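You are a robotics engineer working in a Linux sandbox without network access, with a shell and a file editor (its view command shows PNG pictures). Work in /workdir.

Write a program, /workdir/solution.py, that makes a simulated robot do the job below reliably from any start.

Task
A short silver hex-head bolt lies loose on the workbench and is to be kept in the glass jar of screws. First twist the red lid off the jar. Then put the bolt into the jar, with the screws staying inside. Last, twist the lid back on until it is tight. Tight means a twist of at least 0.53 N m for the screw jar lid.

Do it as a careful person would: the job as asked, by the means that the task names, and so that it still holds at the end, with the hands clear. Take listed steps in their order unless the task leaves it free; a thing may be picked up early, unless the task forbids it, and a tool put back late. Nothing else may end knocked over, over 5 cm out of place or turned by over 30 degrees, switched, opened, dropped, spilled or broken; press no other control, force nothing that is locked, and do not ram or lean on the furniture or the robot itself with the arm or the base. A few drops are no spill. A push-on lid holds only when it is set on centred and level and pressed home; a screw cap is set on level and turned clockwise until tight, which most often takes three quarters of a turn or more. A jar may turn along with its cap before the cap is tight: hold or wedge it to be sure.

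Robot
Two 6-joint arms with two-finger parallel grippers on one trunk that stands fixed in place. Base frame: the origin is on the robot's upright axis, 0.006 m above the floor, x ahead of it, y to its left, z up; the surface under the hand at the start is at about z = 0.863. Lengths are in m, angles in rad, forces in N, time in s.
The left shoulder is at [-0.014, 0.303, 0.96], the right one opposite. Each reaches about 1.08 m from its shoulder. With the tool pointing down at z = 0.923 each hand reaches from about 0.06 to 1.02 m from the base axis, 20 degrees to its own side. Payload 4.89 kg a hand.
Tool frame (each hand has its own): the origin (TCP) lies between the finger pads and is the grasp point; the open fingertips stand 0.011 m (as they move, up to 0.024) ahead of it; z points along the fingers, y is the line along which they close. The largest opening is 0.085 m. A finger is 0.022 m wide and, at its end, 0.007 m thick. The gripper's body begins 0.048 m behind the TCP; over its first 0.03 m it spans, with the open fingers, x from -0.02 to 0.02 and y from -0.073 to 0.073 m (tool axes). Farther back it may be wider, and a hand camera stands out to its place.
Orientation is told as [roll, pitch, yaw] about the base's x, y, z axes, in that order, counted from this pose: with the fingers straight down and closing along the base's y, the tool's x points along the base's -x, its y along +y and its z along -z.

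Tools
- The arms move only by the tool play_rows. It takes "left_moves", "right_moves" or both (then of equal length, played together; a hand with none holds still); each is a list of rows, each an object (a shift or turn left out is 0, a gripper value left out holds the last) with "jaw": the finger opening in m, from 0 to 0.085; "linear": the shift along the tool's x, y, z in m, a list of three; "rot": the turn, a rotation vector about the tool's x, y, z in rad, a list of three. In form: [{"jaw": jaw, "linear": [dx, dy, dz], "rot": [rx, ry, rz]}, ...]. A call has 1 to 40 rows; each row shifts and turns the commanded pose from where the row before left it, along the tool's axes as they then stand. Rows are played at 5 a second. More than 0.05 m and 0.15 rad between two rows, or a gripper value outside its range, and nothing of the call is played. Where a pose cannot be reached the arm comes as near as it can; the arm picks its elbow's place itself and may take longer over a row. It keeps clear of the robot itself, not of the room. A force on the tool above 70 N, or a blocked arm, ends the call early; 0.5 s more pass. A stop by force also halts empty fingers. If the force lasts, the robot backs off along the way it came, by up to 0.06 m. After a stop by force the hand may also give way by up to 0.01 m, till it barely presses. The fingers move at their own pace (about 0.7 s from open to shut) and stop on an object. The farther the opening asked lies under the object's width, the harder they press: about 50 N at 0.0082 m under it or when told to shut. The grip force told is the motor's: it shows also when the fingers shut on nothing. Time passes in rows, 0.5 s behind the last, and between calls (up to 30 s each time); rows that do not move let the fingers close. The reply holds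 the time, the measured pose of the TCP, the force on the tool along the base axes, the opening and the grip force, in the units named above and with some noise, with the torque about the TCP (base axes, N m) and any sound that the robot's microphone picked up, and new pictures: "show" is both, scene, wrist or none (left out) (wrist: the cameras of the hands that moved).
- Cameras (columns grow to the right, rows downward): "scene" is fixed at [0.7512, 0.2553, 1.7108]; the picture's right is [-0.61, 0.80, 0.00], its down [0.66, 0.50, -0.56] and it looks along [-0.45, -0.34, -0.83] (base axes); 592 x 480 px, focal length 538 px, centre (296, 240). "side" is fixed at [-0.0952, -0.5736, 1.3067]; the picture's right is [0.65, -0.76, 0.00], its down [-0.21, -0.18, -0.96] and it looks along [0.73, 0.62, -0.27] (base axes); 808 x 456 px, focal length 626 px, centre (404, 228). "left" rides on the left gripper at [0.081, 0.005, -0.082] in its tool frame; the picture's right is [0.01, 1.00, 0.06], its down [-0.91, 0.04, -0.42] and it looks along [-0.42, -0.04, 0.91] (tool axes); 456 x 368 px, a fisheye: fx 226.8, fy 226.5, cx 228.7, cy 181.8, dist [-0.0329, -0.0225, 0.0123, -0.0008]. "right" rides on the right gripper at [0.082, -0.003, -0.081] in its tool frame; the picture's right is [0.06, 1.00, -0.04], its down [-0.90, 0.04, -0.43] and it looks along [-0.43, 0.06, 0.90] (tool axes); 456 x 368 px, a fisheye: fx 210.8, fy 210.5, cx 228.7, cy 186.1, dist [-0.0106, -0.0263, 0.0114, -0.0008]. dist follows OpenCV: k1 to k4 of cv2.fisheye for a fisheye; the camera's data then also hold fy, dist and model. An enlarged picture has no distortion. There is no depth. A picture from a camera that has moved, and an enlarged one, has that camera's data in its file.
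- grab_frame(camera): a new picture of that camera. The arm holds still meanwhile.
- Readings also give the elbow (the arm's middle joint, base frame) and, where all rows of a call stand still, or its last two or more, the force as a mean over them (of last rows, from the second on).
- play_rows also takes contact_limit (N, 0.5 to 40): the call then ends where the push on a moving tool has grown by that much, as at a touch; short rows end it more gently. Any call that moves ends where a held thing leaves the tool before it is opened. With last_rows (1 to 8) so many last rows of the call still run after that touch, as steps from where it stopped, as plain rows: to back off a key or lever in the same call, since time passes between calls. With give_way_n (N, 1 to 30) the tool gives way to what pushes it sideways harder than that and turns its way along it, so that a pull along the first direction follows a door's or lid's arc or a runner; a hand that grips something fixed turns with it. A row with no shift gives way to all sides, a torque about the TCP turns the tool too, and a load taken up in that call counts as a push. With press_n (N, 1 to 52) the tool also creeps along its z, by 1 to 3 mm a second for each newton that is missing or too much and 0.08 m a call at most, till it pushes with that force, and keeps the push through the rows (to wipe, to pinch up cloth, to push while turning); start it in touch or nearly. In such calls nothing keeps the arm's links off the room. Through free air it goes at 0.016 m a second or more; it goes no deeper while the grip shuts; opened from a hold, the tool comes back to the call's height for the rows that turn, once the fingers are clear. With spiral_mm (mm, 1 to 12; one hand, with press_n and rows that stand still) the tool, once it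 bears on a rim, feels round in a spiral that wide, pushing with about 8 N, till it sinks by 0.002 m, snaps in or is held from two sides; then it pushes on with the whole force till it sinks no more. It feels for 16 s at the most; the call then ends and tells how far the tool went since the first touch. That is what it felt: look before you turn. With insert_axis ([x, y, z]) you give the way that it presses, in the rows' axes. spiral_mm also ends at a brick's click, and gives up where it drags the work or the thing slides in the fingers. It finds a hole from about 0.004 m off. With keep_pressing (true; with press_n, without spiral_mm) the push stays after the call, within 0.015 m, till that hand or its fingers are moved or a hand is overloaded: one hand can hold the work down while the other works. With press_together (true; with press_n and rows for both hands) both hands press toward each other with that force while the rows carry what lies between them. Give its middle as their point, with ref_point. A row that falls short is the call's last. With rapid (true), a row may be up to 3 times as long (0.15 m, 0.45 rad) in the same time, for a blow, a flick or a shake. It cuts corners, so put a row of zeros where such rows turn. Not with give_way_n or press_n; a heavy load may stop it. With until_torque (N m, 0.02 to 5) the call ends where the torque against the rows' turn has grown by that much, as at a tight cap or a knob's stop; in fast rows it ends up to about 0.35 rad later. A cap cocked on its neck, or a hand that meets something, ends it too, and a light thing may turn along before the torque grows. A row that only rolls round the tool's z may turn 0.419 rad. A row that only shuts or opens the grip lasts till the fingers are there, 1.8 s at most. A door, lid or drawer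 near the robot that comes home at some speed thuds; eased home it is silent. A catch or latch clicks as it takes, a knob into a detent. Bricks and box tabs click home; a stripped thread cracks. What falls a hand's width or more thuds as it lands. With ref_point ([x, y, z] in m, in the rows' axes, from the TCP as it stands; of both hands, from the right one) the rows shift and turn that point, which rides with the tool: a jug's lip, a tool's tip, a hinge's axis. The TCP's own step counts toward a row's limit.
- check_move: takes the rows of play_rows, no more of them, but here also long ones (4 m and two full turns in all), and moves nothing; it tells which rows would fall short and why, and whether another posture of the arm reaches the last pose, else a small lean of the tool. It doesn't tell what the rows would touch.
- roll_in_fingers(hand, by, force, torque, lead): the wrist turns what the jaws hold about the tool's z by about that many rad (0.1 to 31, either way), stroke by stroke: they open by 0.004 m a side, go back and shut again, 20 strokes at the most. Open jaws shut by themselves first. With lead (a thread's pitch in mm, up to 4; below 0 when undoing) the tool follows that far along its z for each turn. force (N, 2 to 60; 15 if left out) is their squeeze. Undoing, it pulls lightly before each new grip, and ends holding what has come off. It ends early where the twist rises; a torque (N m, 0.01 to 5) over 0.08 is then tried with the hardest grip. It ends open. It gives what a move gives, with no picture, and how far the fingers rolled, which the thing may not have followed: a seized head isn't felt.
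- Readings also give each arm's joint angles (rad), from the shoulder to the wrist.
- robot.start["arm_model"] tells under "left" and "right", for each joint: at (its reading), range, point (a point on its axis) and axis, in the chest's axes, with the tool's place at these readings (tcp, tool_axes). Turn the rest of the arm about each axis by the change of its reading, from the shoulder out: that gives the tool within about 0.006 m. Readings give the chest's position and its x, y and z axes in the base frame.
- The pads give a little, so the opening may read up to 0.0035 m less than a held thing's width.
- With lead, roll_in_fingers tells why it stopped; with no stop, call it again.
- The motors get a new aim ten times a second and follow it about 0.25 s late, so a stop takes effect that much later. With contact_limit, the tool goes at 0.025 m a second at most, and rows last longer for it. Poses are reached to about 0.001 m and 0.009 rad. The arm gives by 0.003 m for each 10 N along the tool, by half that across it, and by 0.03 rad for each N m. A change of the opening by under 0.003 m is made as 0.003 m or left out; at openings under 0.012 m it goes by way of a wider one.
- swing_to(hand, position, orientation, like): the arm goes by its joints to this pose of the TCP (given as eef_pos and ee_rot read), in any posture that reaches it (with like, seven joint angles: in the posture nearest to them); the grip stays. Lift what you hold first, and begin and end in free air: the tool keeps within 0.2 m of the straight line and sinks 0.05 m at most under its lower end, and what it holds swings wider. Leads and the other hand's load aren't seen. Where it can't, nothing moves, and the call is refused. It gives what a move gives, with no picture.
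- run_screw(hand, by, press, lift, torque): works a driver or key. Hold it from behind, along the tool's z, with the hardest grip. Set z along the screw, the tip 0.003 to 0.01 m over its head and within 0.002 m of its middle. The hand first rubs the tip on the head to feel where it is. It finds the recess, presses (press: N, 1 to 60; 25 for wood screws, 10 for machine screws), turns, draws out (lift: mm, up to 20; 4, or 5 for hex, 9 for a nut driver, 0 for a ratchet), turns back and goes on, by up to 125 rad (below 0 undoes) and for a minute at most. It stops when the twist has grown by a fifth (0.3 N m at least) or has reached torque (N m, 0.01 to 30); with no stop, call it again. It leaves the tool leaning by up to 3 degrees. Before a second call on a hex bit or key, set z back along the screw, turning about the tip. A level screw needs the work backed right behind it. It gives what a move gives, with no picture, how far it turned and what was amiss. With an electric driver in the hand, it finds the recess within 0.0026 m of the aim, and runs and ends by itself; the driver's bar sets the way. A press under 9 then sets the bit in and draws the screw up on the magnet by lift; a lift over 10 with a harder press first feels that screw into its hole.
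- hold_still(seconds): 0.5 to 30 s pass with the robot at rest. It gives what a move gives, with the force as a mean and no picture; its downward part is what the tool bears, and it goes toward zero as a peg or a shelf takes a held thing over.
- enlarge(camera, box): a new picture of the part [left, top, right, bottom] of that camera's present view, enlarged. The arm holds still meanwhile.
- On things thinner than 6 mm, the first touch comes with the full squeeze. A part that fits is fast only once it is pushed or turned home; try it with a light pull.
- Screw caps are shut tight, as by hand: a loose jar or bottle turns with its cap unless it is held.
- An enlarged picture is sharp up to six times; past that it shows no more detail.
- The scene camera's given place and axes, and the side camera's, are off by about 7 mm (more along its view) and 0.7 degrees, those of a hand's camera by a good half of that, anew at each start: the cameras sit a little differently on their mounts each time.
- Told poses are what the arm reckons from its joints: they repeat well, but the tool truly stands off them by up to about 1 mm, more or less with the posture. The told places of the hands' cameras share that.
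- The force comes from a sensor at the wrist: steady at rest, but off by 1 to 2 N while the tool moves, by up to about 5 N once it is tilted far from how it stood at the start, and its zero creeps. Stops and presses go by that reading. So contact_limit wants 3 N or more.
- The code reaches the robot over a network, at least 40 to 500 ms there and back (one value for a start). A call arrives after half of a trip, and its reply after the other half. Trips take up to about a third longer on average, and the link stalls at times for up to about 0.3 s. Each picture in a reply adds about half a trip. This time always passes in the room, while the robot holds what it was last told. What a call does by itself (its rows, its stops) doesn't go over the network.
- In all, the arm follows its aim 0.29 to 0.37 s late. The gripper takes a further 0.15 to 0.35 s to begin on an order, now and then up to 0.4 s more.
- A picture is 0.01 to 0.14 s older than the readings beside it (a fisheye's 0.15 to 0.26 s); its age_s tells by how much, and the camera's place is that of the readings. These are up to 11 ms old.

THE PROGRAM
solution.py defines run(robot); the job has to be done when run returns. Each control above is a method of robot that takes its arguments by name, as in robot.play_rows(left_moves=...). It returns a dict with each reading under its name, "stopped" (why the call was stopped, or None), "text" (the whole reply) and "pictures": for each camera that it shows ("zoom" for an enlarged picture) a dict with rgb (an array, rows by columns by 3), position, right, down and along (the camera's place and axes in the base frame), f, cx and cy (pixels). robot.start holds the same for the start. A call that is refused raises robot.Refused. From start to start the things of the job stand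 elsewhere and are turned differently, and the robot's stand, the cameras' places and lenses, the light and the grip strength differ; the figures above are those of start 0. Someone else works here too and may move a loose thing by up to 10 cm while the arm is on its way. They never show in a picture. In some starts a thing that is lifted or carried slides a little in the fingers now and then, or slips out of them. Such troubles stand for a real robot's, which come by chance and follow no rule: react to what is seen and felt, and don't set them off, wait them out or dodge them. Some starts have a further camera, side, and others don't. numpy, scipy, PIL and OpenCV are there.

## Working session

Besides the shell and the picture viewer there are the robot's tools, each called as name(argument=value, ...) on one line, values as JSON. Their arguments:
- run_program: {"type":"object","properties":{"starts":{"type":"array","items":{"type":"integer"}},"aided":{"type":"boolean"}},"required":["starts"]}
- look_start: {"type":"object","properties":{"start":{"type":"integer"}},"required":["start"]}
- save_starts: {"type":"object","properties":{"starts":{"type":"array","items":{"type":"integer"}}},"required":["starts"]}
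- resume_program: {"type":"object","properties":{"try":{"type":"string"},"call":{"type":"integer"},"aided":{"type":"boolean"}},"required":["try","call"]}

Start 0 reads:
clock: 0.0
left_eef_pos: [0.3835, 0.0574, 1.2629]
left_ee_rot: [0.0, 0.0, 0.0]
left_force: [0.0, 0.0, 0.0]
left_ft_torque: [0.0, 0.0, 0.0]
left_gripper_width: 0.0853
left_grasp_force: 0.1
left_joint angles: [0.564, -0.014, 0.0, 1.274, 1.26, 1.571, 0.564]
left_elbow: [0.0509, 0.4171, 1.385]
right_eef_pos: [0.4947, -0.2633, 1.2431]
right_ee_rot: [0.0, 0.0, 0.002]
right_force: [0.0, 0.0, 0.0]
right_ft_torque: [0.0, 0.0, 0.0]
right_gripper_width: 0.0853
right_grasp_force: 0.1
right_joint angles: [0.052, -0.087, 0.0, 1.395, 1.309, 1.571, 0.051]
right_elbow: [0.0231, -0.4151, 1.3831]
chest position: [-0.0001, 0.0, 0.96]
chest axes: [[1.0, 0.0005, 0.0], [-0.0005, 1.0, 0.0], [0.0, 0.0, 1.0]]
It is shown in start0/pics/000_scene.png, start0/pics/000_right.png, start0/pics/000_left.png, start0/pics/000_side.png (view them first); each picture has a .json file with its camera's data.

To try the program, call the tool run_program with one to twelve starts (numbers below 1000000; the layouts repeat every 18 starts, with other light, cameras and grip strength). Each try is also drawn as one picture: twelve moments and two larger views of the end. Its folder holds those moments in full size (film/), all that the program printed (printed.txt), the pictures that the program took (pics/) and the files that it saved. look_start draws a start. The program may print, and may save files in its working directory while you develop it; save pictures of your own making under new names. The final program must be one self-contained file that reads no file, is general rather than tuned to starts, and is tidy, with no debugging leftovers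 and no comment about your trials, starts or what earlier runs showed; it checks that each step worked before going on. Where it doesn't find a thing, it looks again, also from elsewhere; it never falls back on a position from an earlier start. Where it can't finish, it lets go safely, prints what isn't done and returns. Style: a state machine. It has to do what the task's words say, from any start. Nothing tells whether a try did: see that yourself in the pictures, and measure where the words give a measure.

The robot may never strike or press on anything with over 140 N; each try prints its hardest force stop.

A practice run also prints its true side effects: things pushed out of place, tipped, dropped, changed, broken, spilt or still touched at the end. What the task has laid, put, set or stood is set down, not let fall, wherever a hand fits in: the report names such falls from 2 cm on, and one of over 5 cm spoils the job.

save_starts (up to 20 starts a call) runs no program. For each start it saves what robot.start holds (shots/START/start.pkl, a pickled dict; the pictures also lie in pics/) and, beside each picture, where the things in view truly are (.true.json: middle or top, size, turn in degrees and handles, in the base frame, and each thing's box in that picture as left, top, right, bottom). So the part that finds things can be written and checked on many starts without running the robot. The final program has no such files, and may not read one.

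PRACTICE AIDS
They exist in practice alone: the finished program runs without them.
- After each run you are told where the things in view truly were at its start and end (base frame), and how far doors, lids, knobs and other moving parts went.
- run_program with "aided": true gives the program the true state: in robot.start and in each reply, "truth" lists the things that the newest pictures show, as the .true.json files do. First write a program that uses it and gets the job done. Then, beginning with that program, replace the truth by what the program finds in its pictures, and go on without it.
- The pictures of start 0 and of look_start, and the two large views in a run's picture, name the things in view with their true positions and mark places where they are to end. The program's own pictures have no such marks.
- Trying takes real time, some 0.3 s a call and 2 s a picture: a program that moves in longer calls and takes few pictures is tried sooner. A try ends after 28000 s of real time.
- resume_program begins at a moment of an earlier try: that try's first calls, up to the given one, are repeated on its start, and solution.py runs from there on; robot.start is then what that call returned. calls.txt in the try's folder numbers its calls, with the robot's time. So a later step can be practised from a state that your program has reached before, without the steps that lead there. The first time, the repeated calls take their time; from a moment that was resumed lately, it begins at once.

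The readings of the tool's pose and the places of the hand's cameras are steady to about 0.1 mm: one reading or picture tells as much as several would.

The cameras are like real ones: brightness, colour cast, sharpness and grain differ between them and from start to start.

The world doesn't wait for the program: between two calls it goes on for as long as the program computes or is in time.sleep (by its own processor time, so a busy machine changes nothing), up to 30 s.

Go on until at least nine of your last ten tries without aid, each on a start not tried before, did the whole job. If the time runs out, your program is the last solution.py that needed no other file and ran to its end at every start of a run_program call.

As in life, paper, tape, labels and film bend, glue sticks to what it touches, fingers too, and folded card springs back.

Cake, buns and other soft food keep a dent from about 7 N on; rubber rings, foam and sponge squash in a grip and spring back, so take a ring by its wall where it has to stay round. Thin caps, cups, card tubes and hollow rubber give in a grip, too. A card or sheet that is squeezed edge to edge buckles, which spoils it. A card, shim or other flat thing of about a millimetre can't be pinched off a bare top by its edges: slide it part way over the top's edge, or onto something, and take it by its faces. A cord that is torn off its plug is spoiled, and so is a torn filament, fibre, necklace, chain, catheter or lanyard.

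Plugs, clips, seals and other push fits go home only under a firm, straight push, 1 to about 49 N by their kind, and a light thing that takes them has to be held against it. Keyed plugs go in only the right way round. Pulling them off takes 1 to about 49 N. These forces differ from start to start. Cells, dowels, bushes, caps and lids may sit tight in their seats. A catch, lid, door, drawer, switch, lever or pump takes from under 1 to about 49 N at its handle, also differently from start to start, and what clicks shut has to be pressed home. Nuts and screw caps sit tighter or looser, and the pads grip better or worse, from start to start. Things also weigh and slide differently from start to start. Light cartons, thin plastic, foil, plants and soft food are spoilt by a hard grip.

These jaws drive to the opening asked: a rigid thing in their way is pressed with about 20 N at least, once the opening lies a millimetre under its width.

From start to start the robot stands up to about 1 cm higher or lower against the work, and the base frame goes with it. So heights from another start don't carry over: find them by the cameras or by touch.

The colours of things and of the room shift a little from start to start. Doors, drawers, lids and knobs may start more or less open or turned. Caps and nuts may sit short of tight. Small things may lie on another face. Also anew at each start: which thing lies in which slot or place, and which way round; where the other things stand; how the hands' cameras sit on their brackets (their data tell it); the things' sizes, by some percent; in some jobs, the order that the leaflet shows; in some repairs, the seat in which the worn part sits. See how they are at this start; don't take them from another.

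```bash
cd /workdir; ls -laR . | head -50; cat start0/pics/*.json; nproc; free -g; python3 -c "import cv2, scipy, numpy; print(cv2.__version__, scipy.__version__, numpy.__version__)"; pip list 2>/dev/null
```

```text
.:
total 16
drwxr-xr-x  4 agent agent 4096 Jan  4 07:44 .
drwxr-xr-x 22 root  root  4096 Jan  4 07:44 ..
drwxr-xr-x  2 agent agent 4096 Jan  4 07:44 pics
drwxr-xr-x  3 agent agent 4096 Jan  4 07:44 start0

./pics:
total 8
drwxr-xr-x 2 agent agent 4096 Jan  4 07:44 .
drwxr-xr-x 4 agent agent 4096 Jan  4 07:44 ..

./start0:
total 12
drwxr-xr-x 3 agent agent 4096 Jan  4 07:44 .
drwxr-xr-x 4 agent agent 4096 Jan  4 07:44 ..
drwxr-xr-x 2 agent agent 4096 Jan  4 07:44 pics

./start0/pics:
total 1544
drwxr-xr-x 2 agent agent   4096 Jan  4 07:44 .
drwxr-xr-x 3 agent agent   4096 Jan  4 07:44 ..
-rw-r--r-- 1 agent agent    276 Jan  1  1970 000_left.json
-rw-r--r-- 1 agent agent 272925 Jan  1  1970 000_left.png
-rw-r--r-- 1 agent agent    277 Jan  1  1970 000_right.json
-rw-r--r-- 1 agent agent 225000 Jan  1  1970 000_right.png
-rw-r--r-- 1 agent agent    198 Jan  1  1970 000_scene.json
-rw-r--r-- 1 agent agent 460502 Jan  1  1970 000_scene.png
-rw-r--r-- 1 agent agent    200 Jan  1  1970 000_side.json
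-rw-r--r-- 1 agent agent 593429 Jan  1  1970 000_side.png
{"position": [0.3018, 0.0618, 1.345], "right": [-0.015, 0.9983, -0.0563], "down": [0.9071, 0.0373, 0.4193], "along": [0.4207, -0.0448, -0.9061], "f": 226.8, "cx": 228.7, "cy": 181.8, "fy": 226.5, "dist": [-0.0329, -0.0225, 0.0123, -0.0008], "model": "fisheye", "age_s": 0.247}{"position": [0.4139, -0.2668, 1.3242], "right": [-0.0668, 0.9972, 0.0362], "down": [0.9015, 0.0448, 0.4305], "along": [0.4276, 0.0614, -0.9019], "f": 210.8, "cx": 228.7, "cy": 186.1, "fy": 210.5, "dist": [-0.0106, -0.0263, 0.0114, -0.0008], "model": "fisheye", "age_s": 0.237}{"position": [0.7512, 0.2553, 1.7108], "right": [-0.6056, 0.7958, 0.0], "down": [0.6595, 0.5019, -0.5596], "along": [-0.4453, -0.3389, -0.8288], "f": 538.2, "cx": 296.0, "cy": 240.0, "age_s": 0.084}{"position": [-0.0952, -0.5736, 1.3067], "right": [0.6474, -0.7622, 0.0], "down": [-0.2077, -0.1764, -0.9622], "along": [0.7333, 0.6229, -0.2725], "f": 626.4, "cx": 404.0, "cy": 228.0, "age_s": 0.104}2
               total        used        free      shared  buff/cache   available
Mem:               3           0           3           0           0           3
Swap:              0           0           0
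4.12.0 1.16.1 2.3.5
```

View /workdir/start0/pics/000_scene.png

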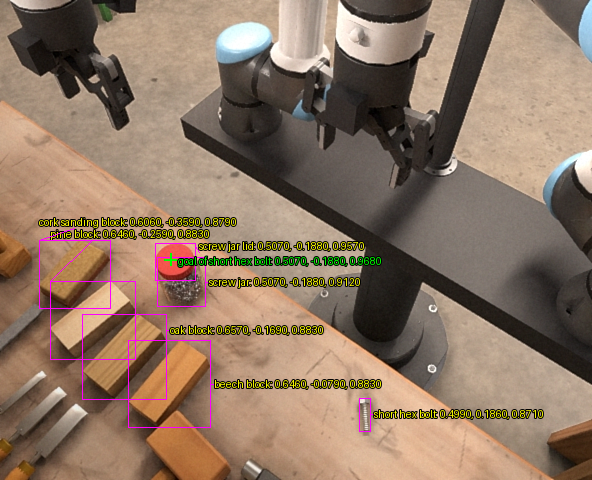

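View /workdir/start0/pics/000_right.png

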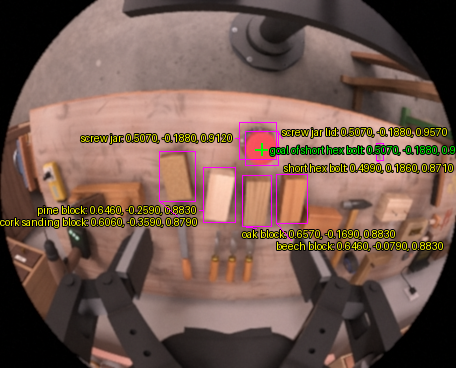

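View /workdir/start0/pics/000_left.png

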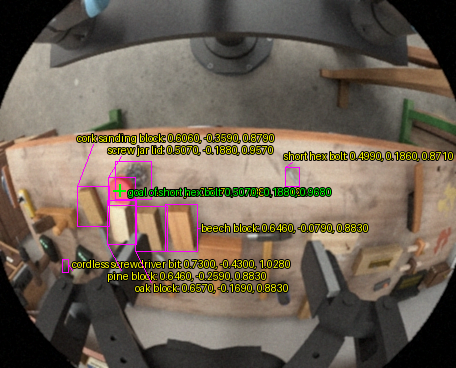

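View /workdir/start0/pics/000_side.png

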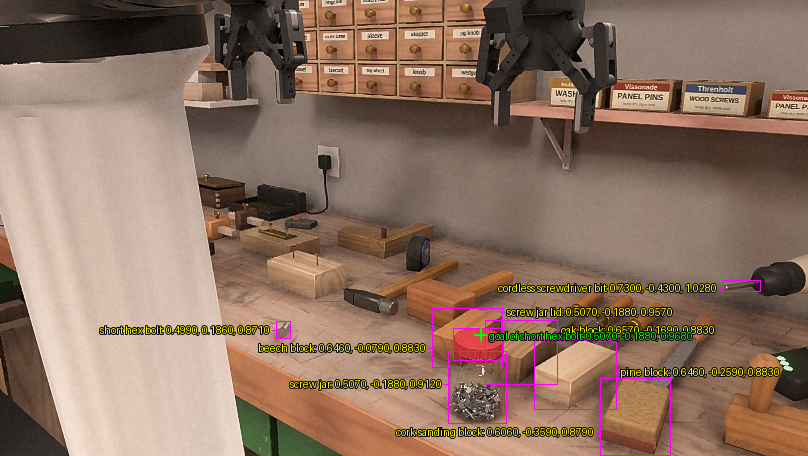

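save_starts(starts=[0,1,2,3,4,5,6,7,8,9,10,11,12,13,14,15,16,17])

```text
shots/0: start.pkl, pics/000_scene.true.json, pics/000_right.true.json, pics/000_left.true.json, pics/000_side.true.json
shots/1: start.pkl, pics/000_scene.true.json, pics/000_right.true.json, pics/000_left.true.json, pics/000_side.true.json
shots/2: start.pkl, pics/000_scene.true.json, pics/000_right.true.json, pics/000_left.true.json, pics/000_side.true.json
shots/3: start.pkl, pics/000_scene.true.json, pics/000_right.true.json, pics/000_left.true.json, pics/000_side.true.json
shots/4: start.pkl, pics/000_scene.true.json, pics/000_right.true.json, pics/000_left.true.json, pics/000_side.true.json
shots/5: start.pkl, pics/000_scene.true.json, pics/000_right.true.json, pics/000_left.true.json, pics/000_side.true.json
shots/6: start.pkl, pics/000_scene.true.json, pics/000_right.true.json, pics/000_left.true.json, pics/000_side.true.json
shots/7: start.pkl, pics/000_scene.true.json, pics/000_right.true.json, pics/000_left.true.json, pics/000_side.true.json
shots/8: start.pkl, pics/000_scene.true.json, pics/000_right.true.json, pics/000_left.true.json, pics/000_side.true.json
shots/9: start.pkl, pics/000_scene.true.json, pics/000_right.true.json, pics/000_left.true.json, pics/000_side.true.json
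shots/10: start.pkl, pics/000_scene.true.json, pics/000_right.true.json, pics/000_left.true.json, pics/000_side.true.json
shots/11: start.pkl, pics/000_scene.true.json, pics/000_right.true.json, pics/000_left.true.json, pics/000_side.true.json
shots/12: start.pkl, pics/000_scene.true.json, pics/000_right.true.json, pics/000_left.true.json, pics/000_side.true.json
shots/13: start.pkl, pics/000_scene.true.json, pics/000_right.true.json, pics/000_left.true.json, pics/000_side.true.json
shots/14: start.pkl, pics/000_scene.true.json, pics/000_right.true.json, pics/000_left.true.json, pics/000_side.true.json
shots/15: start.pkl, pics/000_scene.true.json, pics/000_right.true.json, pics/000_left.true.json, pics/000_side.true.json
shots/16: start.pkl, pics/000_scene.true.json, pics/000_right.true.json, pics/000_left.true.json, pics/000_side.true.json
shots/17: start.pkl, pics/000_scene.true.json, pics/000_right.true.json, pics/000_left.true.json, pics/000_side.true.json
```

```bash
cd /workdir; ls shots/0 shots/0/pics; cat shots/0/pics/000_scene.true.json; echo; python3 -c "
import pickle
s=pickle.load(open('shots/0/start.pkl','rb'))
for k,v in s.items():
    if k=='pictures':
        for c,p in v.items(): print(c,{a:(b.shape if hasattr(b,'shape') else b) for a,b in p.items()})
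    else: print(k,repr(v))
"
```

```text
shots/0:
pics
start.pkl

shots/0/pics:
000_left.json
000_left.png
000_left.true.json
000_right.json
000_right.png
000_right.true.json
000_scene.json
000_scene.png
000_scene.true.json
000_side.json
000_side.png
000_side.true.json
{"time_s": 0.0, "things": [{"name": "screw jar", "centre": [0.507, -0.188, 0.912], "size": [0.072, 0.072, 0.098], "yaw": -164.0, "tilt": 0, "foot_top_z": [0.863, 0.961], "box": [157, 257, 205, 306]}, {"name": "short hex bolt", "centre": [0.499, 0.186, 0.871], "size": [0.047, 0.017, 0.016], "yaw": 39.0, "tilt": 0, "foot_top_z": [0.863, 0.879], "box": [359, 398, 370, 431]}, {"name": "screw jar lid", "centre": [0.507, -0.188, 0.957], "size": [0.061, 0.061, 0.015], "yaw": -164.0, "tilt": 0, "foot_top_z": [0.95, 0.965], "box": [155, 243, 195, 280]}, {"name": "cordless screwdriver bit", "centre": [0.73, -0.43, 1.028], "moves": "turns", "axis": [-0.87, 0.5, 0.0], "pivot": [0.754, -0.444, 1.028], "now": -0.0, "shut_open": [0.0, 360.0]}, {"name": "pine block", "centre": [0.646, -0.259, 0.883], "size": [0.12, 0.055, 0.04], "yaw": -6.0, "tilt": 0, "foot_top_z": [0.863, 0.903], "box": [50, 281, 135, 359]}, {"name": "cork sanding block", "centre": [0.606, -0.359, 0.879], "size": [0.112, 0.062, 0.032], "yaw": 10.0, "tilt": 0, "foot_top_z": [0.863, 0.895], "box": [39, 240, 110, 308]}, {"name": "oak block", "centre": [0.657, -0.169, 0.883], "size": [0.12, 0.055, 0.04], "yaw": 2.0, "tilt": 0, "foot_top_z": [0.863, 0.903], "box": [82, 314, 166, 399]}, {"name": "beech block", "centre": [0.646, -0.079, 0.883], "size": [0.12, 0.055, 0.04], "yaw": 4.0, "tilt": 0, "foot_top_z": [0.863, 0.903], "box": [128, 340, 210, 427]}]}
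stopped None
text 'clock: 0.0\nleft_eef_pos: [0.3835, 0.0574, 1.2629]\nleft_ee_rot: [0.0, 0.0, 0.0]\nleft_force: [0.0, 0.0, 0.0]\nleft_ft_torque: [0.0, 0.0, 0.0]\nleft_gripper_width: 0.0853\nleft_grasp_force: 0.1\nleft_joint angles: [0.564, -0.014, 0.0, 1.274, 1.26, 1.571, 0.564]\nleft_elbow: [0.0509, 0.4171, 1.385]\nright_eef_pos: [0.4947, -0.2633, 1.2431]\nright_ee_rot: [0.0, 0.0, 0.002]\nright_force: [0.0, 0.0, 0.0]\nright_ft_torque: [0.0, 0.0, 0.0]\nright_gripper_width: 0.0853\nright_grasp_force: 0.1\nright_joint angles: [0.052, -0.087, 0.0, 1.395, 1.309, 1.571, 0.051]\nright_elbow: [0.0231, -0.4151, 1.3831]\nchest position: [-0.0001, 0.0, 0.96]\nchest axes: [[1.0, 0.0005, 0.0], [-0.0005, 1.0, 0.0], [0.0, 0.0, 1.0]]'
clock 0.0
left_eef_pos [0.3835, 0.0574, 1.2629]
left_ee_rot [0.0, 0.0, 0.0]
left_force [0.0, 0.0, 0.0]
left_ft_torque [0.0, 0.0, 0.0]
left_gripper_width 0.0853
left_grasp_force 0.1
left_joint angles [0.564, -0.014, 0.0, 1.274, 1.26, 1.571, 0.564]
left_elbow [0.0509, 0.4171, 1.385]
right_eef_pos [0.4947, -0.2633, 1.2431]
right_ee_rot [0.0, 0.0, 0.002]
right_force [0.0, 0.0, 0.0]
right_ft_torque [0.0, 0.0, 0.0]
right_gripper_width 0.0853
right_grasp_force 0.1
right_joint angles [0.052, -0.087, 0.0, 1.395, 1.309, 1.571, 0.051]
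right_elbow [0.0231, -0.4151, 1.3831]
chest position [-0.0001, 0.0, 0.96]
chest axes [[1.0, 0.0005, 0.0], [-0.0005, 1.0, 0.0], [0.0, 0.0, 1.0]]
scene {'position': (3,), 'right': (3,), 'down': (3,), 'along': (3,), 'f': 538.2, 'cx': 296.0, 'cy': 240.0, 'age_s': 0.084, 'rgb': (480, 592, 3)}
right {'position': (3,), 'right': (3,), 'down': (3,), 'along': (3,), 'f': 210.8, 'cx': 228.7, 'cy': 186.1, 'fy': 210.5, 'dist': (4,), 'model': 'fisheye', 'age_s': 0.237, 'rgb': (368, 456, 3)}
left {'position': (3,), 'right': (3,), 'down': (3,), 'along': (3,), 'f': 226.8, 'cx': 228.7, 'cy': 181.8, 'fy': 226.5, 'dist': (4,), 'model': 'fisheye', 'age_s': 0.247, 'rgb': (368, 456, 3)}
side {'position': (3,), 'right': (3,), 'down': (3,), 'along': (3,), 'f': 626.4, 'cx': 404.0, 'cy': 228.0, 'age_s': 0.104, 'rgb': (456, 808, 3)}
arm_model {'left': {'at': [0.56322, -0.01431, 0.0, 1.27479, 1.26083, 1.5708, 0.56322], 'range': [[-2.96706, 2.96706], [-1.65806, 1.95477], [0.0, 0.0], [0.03491, 2.86234], [-1.15192, 4.76475], [-2.96706, 2.96706], [-3.05433, 3.05433]], 'point': [[0.06, 0.42, 0.0], [-0.0137, 0.3033, 0.0], [-0.0137, 0.3033, 0.0], [0.0511, 0.4173, 0.425], [0.3668, 0.218, 0.5447], [0.299, 0.1107, 0.5447], [0.3835, 0.0572, 0.4447]], 'axis': [[0.0, 0.0, -1.0], [0.5339, 0.8456, 0.0], [0.0, 0.0, 0.0], [0.5339, 0.8456, 0.0], [-0.5339, -0.8456, 0.0], [0.8456, -0.5339, 0.0003], [-0.0002, 0.0002, 1.0]], 'slides': [False, False, False, False, False, False, False], 'tcp': [0.3836, 0.0572, 0.3027], 'tool_axes': [[-1.0, -0.0001, -0.0002], [-0.0001, 1.0, -0.0002], [0.0002, -0.0002, -1.0]]}, 'right': {'at': [0.05166, -0.08657, 0.0, 1.39539, 1.30952, 1.57115, 0.05061], 'range': [[-2.96706, 2.96706], [-1.65806, 1.95477], [0.0, 0.0], [0.03491, 2.86234], [-1.15192, 4.76475], [-2.96706, 2.96706], [-3.05433, 3.05433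]], 'point': [[0.06, -0.42, 0.0], [0.0529, -0.2822, 0.0], [0.0529, -0.2822, 0.0], [0.0229, -0.4149, 0.4234], [0.4011, -0.3953, 0.5249], [0.3945, -0.2685, 0.5249], [0.4944, -0.2634, 0.425]], 'axis': [[0.0, 0.0, 1.0], [-0.0517, 0.9987, 0.0], [0.0, 0.0, 0.0], [-0.0517, 0.9987, 0.0], [0.0517, -0.9987, 0.0], [-0.9987, -0.0517, -0.0007], [0.0007, -0.0003, -1.0]], 'slides': [False, False, False, False, False, False, False], 'tcp': [0.4945, -0.2634, 0.283], 'tool_axes': [[-1.0, -0.0011, -0.0007], [-0.0011, 1.0, -0.0003], [0.0007, -0.0003, -1.0]]}}
```

```bash
cd /workdir; cat > summ.py <<'E'
import pickle,json,glob,sys
for i in sorted(int(p.split('/')[1]) for p in glob.glob('shots/*')):
    s=pickle.load(open(f'shots/{i}/start.pkl','rb'))
    T={};seen={}
    for f in glob.glob(f'shots/{i}/pics/*.true.json'):
        for t in json.load(open(f))['things']:
            T[t['name']]=t; seen.setdefault(t['name'],[]).append(f.split('_')[-1][:2])
    print(i,list(s['pictures']),'L',s['left_eef_pos'],s['left_ee_rot'],'R',s['right_eef_pos'],s['right_ee_rot'],s['chest position'], s['pictures']['scene']['position'])
    for n in ['screw jar','screw jar lid','short hex bolt']:
        t=T.get(n)
        print('    ',n,t and {k:v for k,v in t.items() if k not in('name','box')},seen.get(n))
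    print('     others',[(n,t['centre'][:2]) for n,t in T.items() if n not in ['screw jar','screw jar lid','short hex bolt']])
E
python3 summ.py
python3 -c "
from PIL import Image
for k in range(2):
    W=Image.new('RGB',(592*3,480*3))
    for j in range(9):
        W.paste(Image.open(f'shots/{k*9+j}/pics/000_scene.png'),((j%3)*592,(j//3)*480))
    W.save(f'pics/m_scene{k}.png')
"
```

```text
0 ['scene', 'right', 'left', 'side'] L [0.3835, 0.0574, 1.2629] [0.0, 0.0, 0.0] R [0.4947, -0.2633, 1.2431] [0.0, 0.0, 0.002] [-0.0001, 0.0, 0.96] [0.7512 0.2553 1.7108]
     screw jar {'centre': [0.507, -0.188, 0.912], 'size': [0.072, 0.072, 0.098], 'yaw': -164.0, 'tilt': 0, 'foot_top_z': [0.863, 0.961]} ['si', 'sc', 'ri', 'le']
     screw jar lid {'centre': [0.507, -0.188, 0.957], 'size': [0.061, 0.061, 0.015], 'yaw': -164.0, 'tilt': 0, 'foot_top_z': [0.95, 0.965]} ['si', 'sc', 'ri', 'le']
     short hex bolt {'centre': [0.499, 0.186, 0.871], 'size': [0.047, 0.017, 0.016], 'yaw': 39.0, 'tilt': 0, 'foot_top_z': [0.863, 0.879]} ['si', 'sc', 'ri', 'le']
     others [('cordless screwdriver bit', [0.73, -0.43]), ('pine block', [0.646, -0.259]), ('cork sanding block', [0.606, -0.359]), ('oak block', [0.657, -0.169]), ('beech block', [0.646, -0.079])]
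1 ['scene', 'right', 'left', 'side'] L [0.3879, -0.0061, 1.245] [0.0, 0.0, 0.0] R [0.3917, -0.4524, 1.2136] [0.0, 0.0, 0.002] [0.0, 0.0001, 0.9598] [0.7501 0.0355 1.7181]
     screw jar {'centre': [0.42, -0.247, 0.925], 'size': [0.072, 0.072, 0.098], 'yaw': 34.0, 'tilt': 0, 'foot_top_z': [0.876, 0.974]} ['si', 'sc', 'ri', 'le']
     screw jar lid {'centre': [0.42, -0.247, 0.97], 'size': [0.061, 0.061, 0.015], 'yaw': 34.0, 'tilt': 0, 'foot_top_z': [0.963, 0.978]} ['si', 'sc', 'ri', 'le']
     short hex bolt {'centre': [0.459, 0.03, 0.884], 'size': [0.047, 0.017, 0.016], 'yaw': 51.0, 'tilt': 0, 'foot_top_z': [0.876, 0.892]} ['si', 'sc', 'ri', 'le']
     others [('cordless screwdriver bit', [0.663, -0.482]), ('cork sanding block', [0.546, -0.4]), ('wooden smoothing plane', [0.588, -0.605]), ('pine block', [0.595, -0.304]), ('cordless drill bit', [0.621, -0.751]), ('beech block', [0.611, -0.125]), ('oak block', [0.603, -0.215])]
2 ['scene', 'right', 'left', 'side'] L [0.3511, 0.1647, 1.2888] [0.0, 0.0, -0.002] R [0.3757, -0.0949, 1.2507] [0.0, 0.0, 0.0] [-0.0001, 0.0002, 0.9598] [0.5954 0.5763 1.6337]
     screw jar {'centre': [0.501, 0.032, 0.92], 'size': [0.072, 0.072, 0.098], 'yaw': 70.0, 'tilt': 0, 'foot_top_z': [0.871, 0.969]} ['si', 'sc', 'ri', 'le']
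     screw jar lid {'centre': [0.501, 0.032, 0.965], 'size': [0.061, 0.061, 0.015], 'yaw': 70.0, 'tilt': 0, 'foot_top_z': [0.958, 0.973]} ['si', 'sc', 'ri', 'le']
     short hex bolt {'centre': [0.677, 0.156, 0.88], 'size': [0.047, 0.017, 0.016], 'yaw': 160.0, 'tilt': 0, 'foot_top_z': [0.871, 0.888]} ['si', 'sc', 'ri', 'le']
     others []
3 ['scene', 'right', 'left', 'side'] L [0.5186, 0.3596, 1.2285] [0.0, 0.0, 0.0] R [0.4598, -0.1157, 1.2141] [0.0, 0.0, 0.0] [-0.0, 0.0, 0.9598] [ 0.753  -0.4855  1.4637]
     screw jar {'centre': [0.487, -0.042, 0.916], 'size': [0.072, 0.072, 0.098], 'yaw': -4.0, 'tilt': 0, 'foot_top_z': [0.867, 0.965]} ['si', 'sc', 'ri', 'le']
     screw jar lid {'centre': [0.487, -0.042, 0.961], 'size': [0.061, 0.061, 0.015], 'yaw': -4.0, 'tilt': 0, 'foot_top_z': [0.954, 0.969]} ['si', 'sc', 'ri', 'le']
     short hex bolt {'centre': [0.543, 0.345, 0.876], 'size': [0.047, 0.017, 0.016], 'yaw': 102.0, 'tilt': 0, 'foot_top_z': [0.867, 0.884]} ['si', 'sc', 'ri', 'le']
     others [('steel nail', [0.735, 0.346]), ('copper nail', [0.732, 0.416]), ('nailing block', [0.733, 0.381]), ('oak block', [0.738, -0.109]), ('beech block', [0.733, -0.02]), ('pine block', [0.742, -0.199])]
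4 ['scene', 'right', 'left', 'side'] L [0.3506, 0.168, 1.2813] [0.0, -0.003, 0.002] R [0.5037, -0.2452, 1.1896] [0.0, 0.0, 0.002] [-0.0, -0.0, 0.96] [0.8457 0.5438 1.9674]
     screw jar {'centre': [0.486, -0.072, 0.916], 'size': [0.072, 0.072, 0.098], 'yaw': -137.0, 'tilt': 0, 'foot_top_z': [0.867, 0.965]} ['si', 'sc', 'ri', 'le']
     screw jar lid {'centre': [0.486, -0.072, 0.961], 'size': [0.061, 0.061, 0.015], 'yaw': -137.0, 'tilt': 0, 'foot_top_z': [0.954, 0.969]} ['si', 'sc', 'ri', 'le']
     short hex bolt {'centre': [0.624, 0.118, 0.875], 'size': [0.047, 0.017, 0.016], 'yaw': 141.0, 'tilt': 0, 'foot_top_z': [0.867, 0.883]} ['si', 'sc', 'ri', 'le']
     others [('cordless screwdriver bit', [0.729, -0.411]), ('pine block', [0.651, -0.237]), ('cork sanding block', [0.608, -0.336]), ('oak block', [0.655, -0.147]), ('beech block', [0.658, -0.057]), ('wooden smoothing plane', [0.661, -0.538])]
5 ['scene', 'right', 'left', 'side'] L [0.4939, 0.3384, 1.2353] [0.0, 0.0, 0.0] R [0.3685, -0.1212, 1.2865] [0.0, 0.002, 0.0] [0.0001, 0.0, 0.9601] [0.8685 0.6036 1.4401]
     screw jar {'centre': [0.529, 0.017, 0.917], 'size': [0.072, 0.072, 0.098], 'yaw': -99.0, 'tilt': 0, 'foot_top_z': [0.868, 0.966]} ['si', 'sc', 'ri', 'le']
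     screw jar lid {'centre': [0.529, 0.017, 0.962], 'size': [0.061, 0.061, 0.015], 'yaw': -99.0, 'tilt': 0, 'foot_top_z': [0.955, 0.97]} ['si', 'sc', 'ri', 'le']
     short hex bolt {'centre': [0.534, 0.183, 0.876], 'size': [0.047, 0.017, 0.016], 'yaw': -110.0, 'tilt': 0, 'foot_top_z': [0.868, 0.884]} ['si', 'sc', 'ri', 'le']
     others []
6 ['scene', 'right', 'left', 'side'] L [0.4339, 0.1907, 1.231] [0.0, 0.0, 0.0] R [0.5157, -0.2187, 1.1873] [0.0, 0.0, 0.0] [0.0, 0.0001, 0.9599] [ 0.7776 -0.3843  1.6937]
     screw jar {'centre': [0.587, 0.004, 0.925], 'size': [0.072, 0.072, 0.098], 'yaw': 162.0, 'tilt': 0, 'foot_top_z': [0.876, 0.974]} ['si', 'sc', 'ri', 'le']
     screw jar lid {'centre': [0.587, 0.004, 0.97], 'size': [0.061, 0.061, 0.015], 'yaw': 162.0, 'tilt': 0, 'foot_top_z': [0.962, 0.977]} ['si', 'sc', 'ri', 'le']
     short hex bolt {'centre': [0.617, 0.187, 0.884], 'size': [0.047, 0.017, 0.016], 'yaw': 169.0, 'tilt': 0, 'foot_top_z': [0.876, 0.892]} ['si', 'sc', 'ri', 'le']
     others [('oak block', [0.654, -0.216]), ('pine block', [0.647, -0.306]), ('beech block', [0.684, -0.127]), ('cork sanding block', [0.6, -0.403]), ('cordless screwdriver bit', [0.719, -0.483]), ('joiner mallet', [0.751, -0.036]), ('copper nail', [0.662, 0.34]), ('steel nail', [0.716, 0.295]), ('panel pins box', [0.934, -0.264]), ('washers box', [0.939, -0.152]), ('nailing block', [0.689, 0.318]), ('wood screws box', [0.927, -0.382])]
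7 ['scene', 'right', 'left', 'side'] L [0.561, 0.3828, 1.1947] [0.0, 0.0, 0.002] R [0.3766, -0.0922, 1.2264] [0.0, 0.004, -0.001] [-0.0, 0.0, 0.9599] [0.9792 0.0915 1.6721]
     screw jar {'centre': [0.613, 0.095, 0.922], 'size': [0.072, 0.072, 0.098], 'yaw': 22.0, 'tilt': 0, 'foot_top_z': [0.873, 0.971]} ['si', 'sc', 'ri', 'le']
     screw jar lid {'centre': [0.613, 0.095, 0.967], 'size': [0.061, 0.061, 0.015], 'yaw': 22.0, 'tilt': 0, 'foot_top_z': [0.96, 0.975]} ['si', 'sc', 'ri', 'le']
     short hex bolt {'centre': [0.642, 0.176, 0.881], 'size': [0.047, 0.017, 0.016], 'yaw': 143.0, 'tilt': 0, 'foot_top_z': [0.873, 0.889]} ['si', 'sc', 'ri', 'le']
     others [('copper nail', [0.79, 0.334]), ('steel nail', [0.798, 0.265]), ('nailing block', [0.794, 0.3]), ('bench brush', [0.526, 0.625]), ('hinge board', [0.764, 0.59])]
8 ['scene', 'right', 'left', 'side'] L [0.3851, 0.0515, 1.2059] [0.0, -0.002, 0.002] R [0.4398, -0.3475, 1.2216] [0.0, 0.0, 0.0] [0.0, -0.0001, 0.9601] [0.7159 0.0276 1.6913]
     screw jar {'centre': [0.399, -0.143, 0.918], 'size': [0.072, 0.072, 0.098], 'yaw': 90.0, 'tilt': 0, 'foot_top_z': [0.869, 0.967]} ['si', 'sc', 'ri', 'le']
     screw jar lid {'centre': [0.399, -0.143, 0.963], 'size': [0.061, 0.061, 0.015], 'yaw': 90.0, 'tilt': 0, 'foot_top_z': [0.955, 0.97]} ['si', 'sc', 'ri', 'le']
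     short hex bolt {'centre': [0.488, -0.045, 0.877], 'size': [0.047, 0.017, 0.016], 'yaw': 70.0, 'tilt': 0, 'foot_top_z': [0.869, 0.885]} ['si', 'sc', 'ri', 'le']
     others [('cordless screwdriver bit', [0.684, -0.433]), ('cork sanding block', [0.562, -0.359]), ('pine block', [0.592, -0.257]), ('oak block', [0.588, -0.168]), ('beech block', [0.61, -0.08]), ('wooden smoothing plane', [0.617, -0.56]), ('joiner mallet', [0.757, 0.008]), ('steel nail', [0.639, 0.284])]
9 ['scene', 'right', 'left', 'side'] L [0.5116, 0.229, 1.1726] [0.0, 0.0, 0.0] R [0.5119, -0.228, 1.2167] [0.0, 0.0, 0.0] [0.0002, -0.0, 0.9599] [ 0.8854 -0.1219  1.6971]
     screw jar {'centre': [0.595, -0.142, 0.91], 'size': [0.072, 0.072, 0.098], 'yaw': 152.0, 'tilt': 0, 'foot_top_z': [0.861, 0.959]} ['si', 'sc', 'ri', 'le']
     screw jar lid {'centre': [0.595, -0.142, 0.955], 'size': [0.061, 0.061, 0.015], 'yaw': 152.0, 'tilt': 0, 'foot_top_z': [0.948, 0.963]} ['si', 'sc', 'ri', 'le']
     short hex bolt {'centre': [0.415, 0.299, 0.869], 'size': [0.047, 0.017, 0.016], 'yaw': 176.0, 'tilt': 0, 'foot_top_z': [0.861, 0.877]} ['si', 'sc', 'ri', 'le']
     others [('steel nail', [0.694, 0.382]), ('copper nail', [0.686, 0.452]), ('cordless screwdriver bit', [0.833, -0.323]), ('nailing block', [0.69, 0.417]), ('cork sanding block', [0.703, -0.265]), ('pine block', [0.732, -0.162]), ('joiner mallet', [0.847, 0.123]), ('beech block', [0.713, 0.017]), ('cross-pein hammer', [0.839, 0.267]), ('oak block', [0.711, -0.07])]
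10 ['scene', 'right', 'left', 'side'] L [0.4935, 0.266, 1.2477] [0.0, 0.0, -0.002] R [0.3631, -0.1359, 1.2717] [0.0, 0.002, 0.0] [0.0001, 0.0, 0.9601] [ 0.7138 -0.5484  1.4844]
     screw jar {'centre': [0.456, -0.045, 0.926], 'size': [0.072, 0.072, 0.098], 'yaw': 46.0, 'tilt': 0, 'foot_top_z': [0.877, 0.975]} ['si', 'sc', 'ri', 'le']
     screw jar lid {'centre': [0.456, -0.045, 0.971], 'size': [0.061, 0.061, 0.015], 'yaw': 46.0, 'tilt': 0, 'foot_top_z': [0.964, 0.979]} ['si', 'sc', 'ri', 'le']
     short hex bolt {'centre': [0.597, 0.288, 0.885], 'size': [0.047, 0.017, 0.016], 'yaw': 163.0, 'tilt': 0, 'foot_top_z': [0.877, 0.893]} ['si', 'sc', 'ri', 'le']
     others [('steel nail', [0.785, 0.333]), ('copper nail', [0.789, 0.403])]
11 ['scene', 'right', 'left', 'side'] L [0.4418, 0.171, 1.2402] [0.0, 0.0, 0.0] R [0.4906, -0.2697, 1.2291] [0.0, 0.0, 0.0] [0.0001, -0.0001, 0.9602] [0.7646 0.6243 1.6935]
     screw jar {'centre': [0.462, -0.19, 0.923], 'size': [0.072, 0.072, 0.098], 'yaw': -172.0, 'tilt': 0, 'foot_top_z': [0.874, 0.972]} ['si', 'sc', 'ri', 'le']
     screw jar lid {'centre': [0.462, -0.19, 0.968], 'size': [0.061, 0.061, 0.015], 'yaw': -172.0, 'tilt': 0, 'foot_top_z': [0.96, 0.975]} ['si', 'sc', 'ri', 'le']
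     short hex bolt {'centre': [0.596, 0.393, 0.882], 'size': [0.047, 0.017, 0.016], 'yaw': 130.0, 'tilt': 0, 'foot_top_z': [0.874, 0.89]} ['si', 'sc', 'ri', 'le']
     others [('cordless screwdriver bit', [0.828, -0.395]), ('cork sanding block', [0.709, -0.316]), ('pine block', [0.755, -0.219])]
12 ['scene', 'right', 'left', 'side'] L [0.388, 0.0224, 1.216] [0.0, -0.002, 0.001] R [0.443, -0.343, 1.2418] [0.0, -0.002, -0.002] [-0.0001, 0.0, 0.96] [0.9787 0.3728 1.5676]
     screw jar {'centre': [0.484, -0.305, 0.911], 'size': [0.072, 0.072, 0.098], 'yaw': 177.0, 'tilt': 0, 'foot_top_z': [0.862, 0.96]} ['si', 'sc', 'ri', 'le']
     screw jar lid {'centre': [0.484, -0.305, 0.956], 'size': [0.061, 0.061, 0.015], 'yaw': 177.0, 'tilt': 0, 'foot_top_z': [0.949, 0.964]} ['si', 'sc', 'ri', 'le']
     short hex bolt {'centre': [0.592, 0.239, 0.87], 'size': [0.047, 0.017, 0.016], 'yaw': -109.0, 'tilt': 0, 'foot_top_z': [0.862, 0.878]} ['si', 'sc', 'ri', 'le']
     others [('cork sanding block', [0.675, -0.431]), ('cordless screwdriver bit', [0.794, -0.511])]
13 ['scene', 'right', 'left', 'side'] L [0.4722, 0.0469, 1.1579] [0.0, 0.0, 0.0] R [0.4602, -0.4395, 1.2772] [0.0, 0.0, 0.0] [0.0001, -0.0, 0.96] [0.9233 1.005  2.2292]
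     screw jar {'centre': [0.619, -0.341, 0.918], 'size': [0.072, 0.072, 0.098], 'yaw': 129.0, 'tilt': 0, 'foot_top_z': [0.869, 0.967]} ['si', 'sc', 'ri', 'le']
     screw jar lid {'centre': [0.619, -0.341, 0.963], 'size': [0.061, 0.061, 0.015], 'yaw': 129.0, 'tilt': 0, 'foot_top_z': [0.955, 0.97]} ['si', 'sc', 'ri', 'le']
     short hex bolt {'centre': [0.534, 0.265, 0.877], 'size': [0.047, 0.017, 0.016], 'yaw': -81.0, 'tilt': 0, 'foot_top_z': [0.869, 0.885]} ['si', 'sc', 'ri', 'le']
     others []
14 ['scene', 'right', 'left', 'side'] L [0.3468, 0.173, 1.2834] [0.0, -0.002, -0.002] R [0.3733, -0.1056, 1.2713] [0.0, 0.0, -0.002] [0.0, -0.0001, 0.96] [0.1249 0.6616 1.4725]
     screw jar {'centre': [0.51, 0.02, 0.927], 'size': [0.072, 0.072, 0.098], 'yaw': 69.0, 'tilt': 0, 'foot_top_z': [0.878, 0.976]} ['si', 'sc', 'ri', 'le']
     screw jar lid {'centre': [0.51, 0.02, 0.972], 'size': [0.061, 0.061, 0.015], 'yaw': 69.0, 'tilt': 0, 'foot_top_z': [0.964, 0.979]} ['si', 'sc', 'ri', 'le']
     short hex bolt {'centre': [0.487, 0.269, 0.886], 'size': [0.047, 0.017, 0.016], 'yaw': -173.0, 'tilt': 0, 'foot_top_z': [0.878, 0.894]} ['si', 'sc', 'ri', 'le']
     others []
15 ['scene', 'right', 'left', 'side'] L [0.4481, 0.1556, 1.2499] [0.0, 0.0, 0.002] R [0.445, -0.3411, 1.2312] [-0.002, -0.002, 0.0] [0.0002, -0.0002, 0.9599] [0.8473 0.0172 1.6816]
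     screw jar {'centre': [0.502, -0.105, 0.926], 'size': [0.072, 0.072, 0.098], 'yaw': -56.0, 'tilt': 0, 'foot_top_z': [0.877, 0.975]} ['si', 'sc', 'ri', 'le']
     screw jar lid {'centre': [0.502, -0.105, 0.971], 'size': [0.061, 0.061, 0.015], 'yaw': -56.0, 'tilt': 0, 'foot_top_z': [0.964, 0.979]} ['si', 'sc', 'ri', 'le']
     short hex bolt {'centre': [0.558, -0.004, 0.885], 'size': [0.047, 0.017, 0.016], 'yaw': 56.0, 'tilt': 0, 'foot_top_z': [0.877, 0.893]} ['si', 'sc', 'ri', 'le']
     others []
16 ['scene', 'right', 'left', 'side'] L [0.3823, 0.0675, 1.2749] [0.0, 0.0, 0.0] R [0.4156, -0.2285, 1.2737] [0.003, -0.002, 0.0] [-0.0, -0.0001, 0.9599] [0.8947 0.3461 1.4953]
     screw jar {'centre': [0.56, -0.172, 0.923], 'size': [0.072, 0.072, 0.098], 'yaw': -73.0, 'tilt': 0, 'foot_top_z': [0.874, 0.972]} ['si', 'sc', 'ri', 'le']
     screw jar lid {'centre': [0.56, -0.172, 0.968], 'size': [0.061, 0.061, 0.015], 'yaw': -73.0, 'tilt': 0, 'foot_top_z': [0.961, 0.976]} ['si', 'sc', 'ri', 'le']
     short hex bolt {'centre': [0.562, 0.063, 0.882], 'size': [0.047, 0.017, 0.016], 'yaw': 147.0, 'tilt': 0, 'foot_top_z': [0.874, 0.89]} ['si', 'sc', 'ri', 'le']
     others []
17 ['scene', 'right', 'left', 'side'] L [0.4482, 0.1533, 1.2205] [0.0, 0.0, 0.0] R [0.4803, -0.2884, 1.2308] [0.0, 0.0, 0.002] [0.0001, -0.0001, 0.96] [0.9148 0.1284 1.7531]
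     screw jar {'centre': [0.501, -0.148, 0.925], 'size': [0.072, 0.072, 0.098], 'yaw': 141.0, 'tilt': 0, 'foot_top_z': [0.876, 0.974]} ['si', 'sc', 'ri', 'le']
     screw jar lid {'centre': [0.501, -0.148, 0.97], 'size': [0.061, 0.061, 0.015], 'yaw': 141.0, 'tilt': 0, 'foot_top_z': [0.963, 0.978]} ['si', 'sc', 'ri', 'le']
     short hex bolt {'centre': [0.631, 0.212, 0.884], 'size': [0.047, 0.017, 0.016], 'yaw': 176.0, 'tilt': 0, 'foot_top_z': [0.876, 0.892]} ['si', 'sc', 'ri', 'le']
     others [('cordless screwdriver bit', [0.75, -0.429]), ('cork sanding block', [0.631, -0.35]), ('pine block', [0.677, -0.253]), ('oak block', [0.654, -0.161]), ('steel nail', [0.731, 0.29]), ('beech block', [0.655, -0.072])]
```

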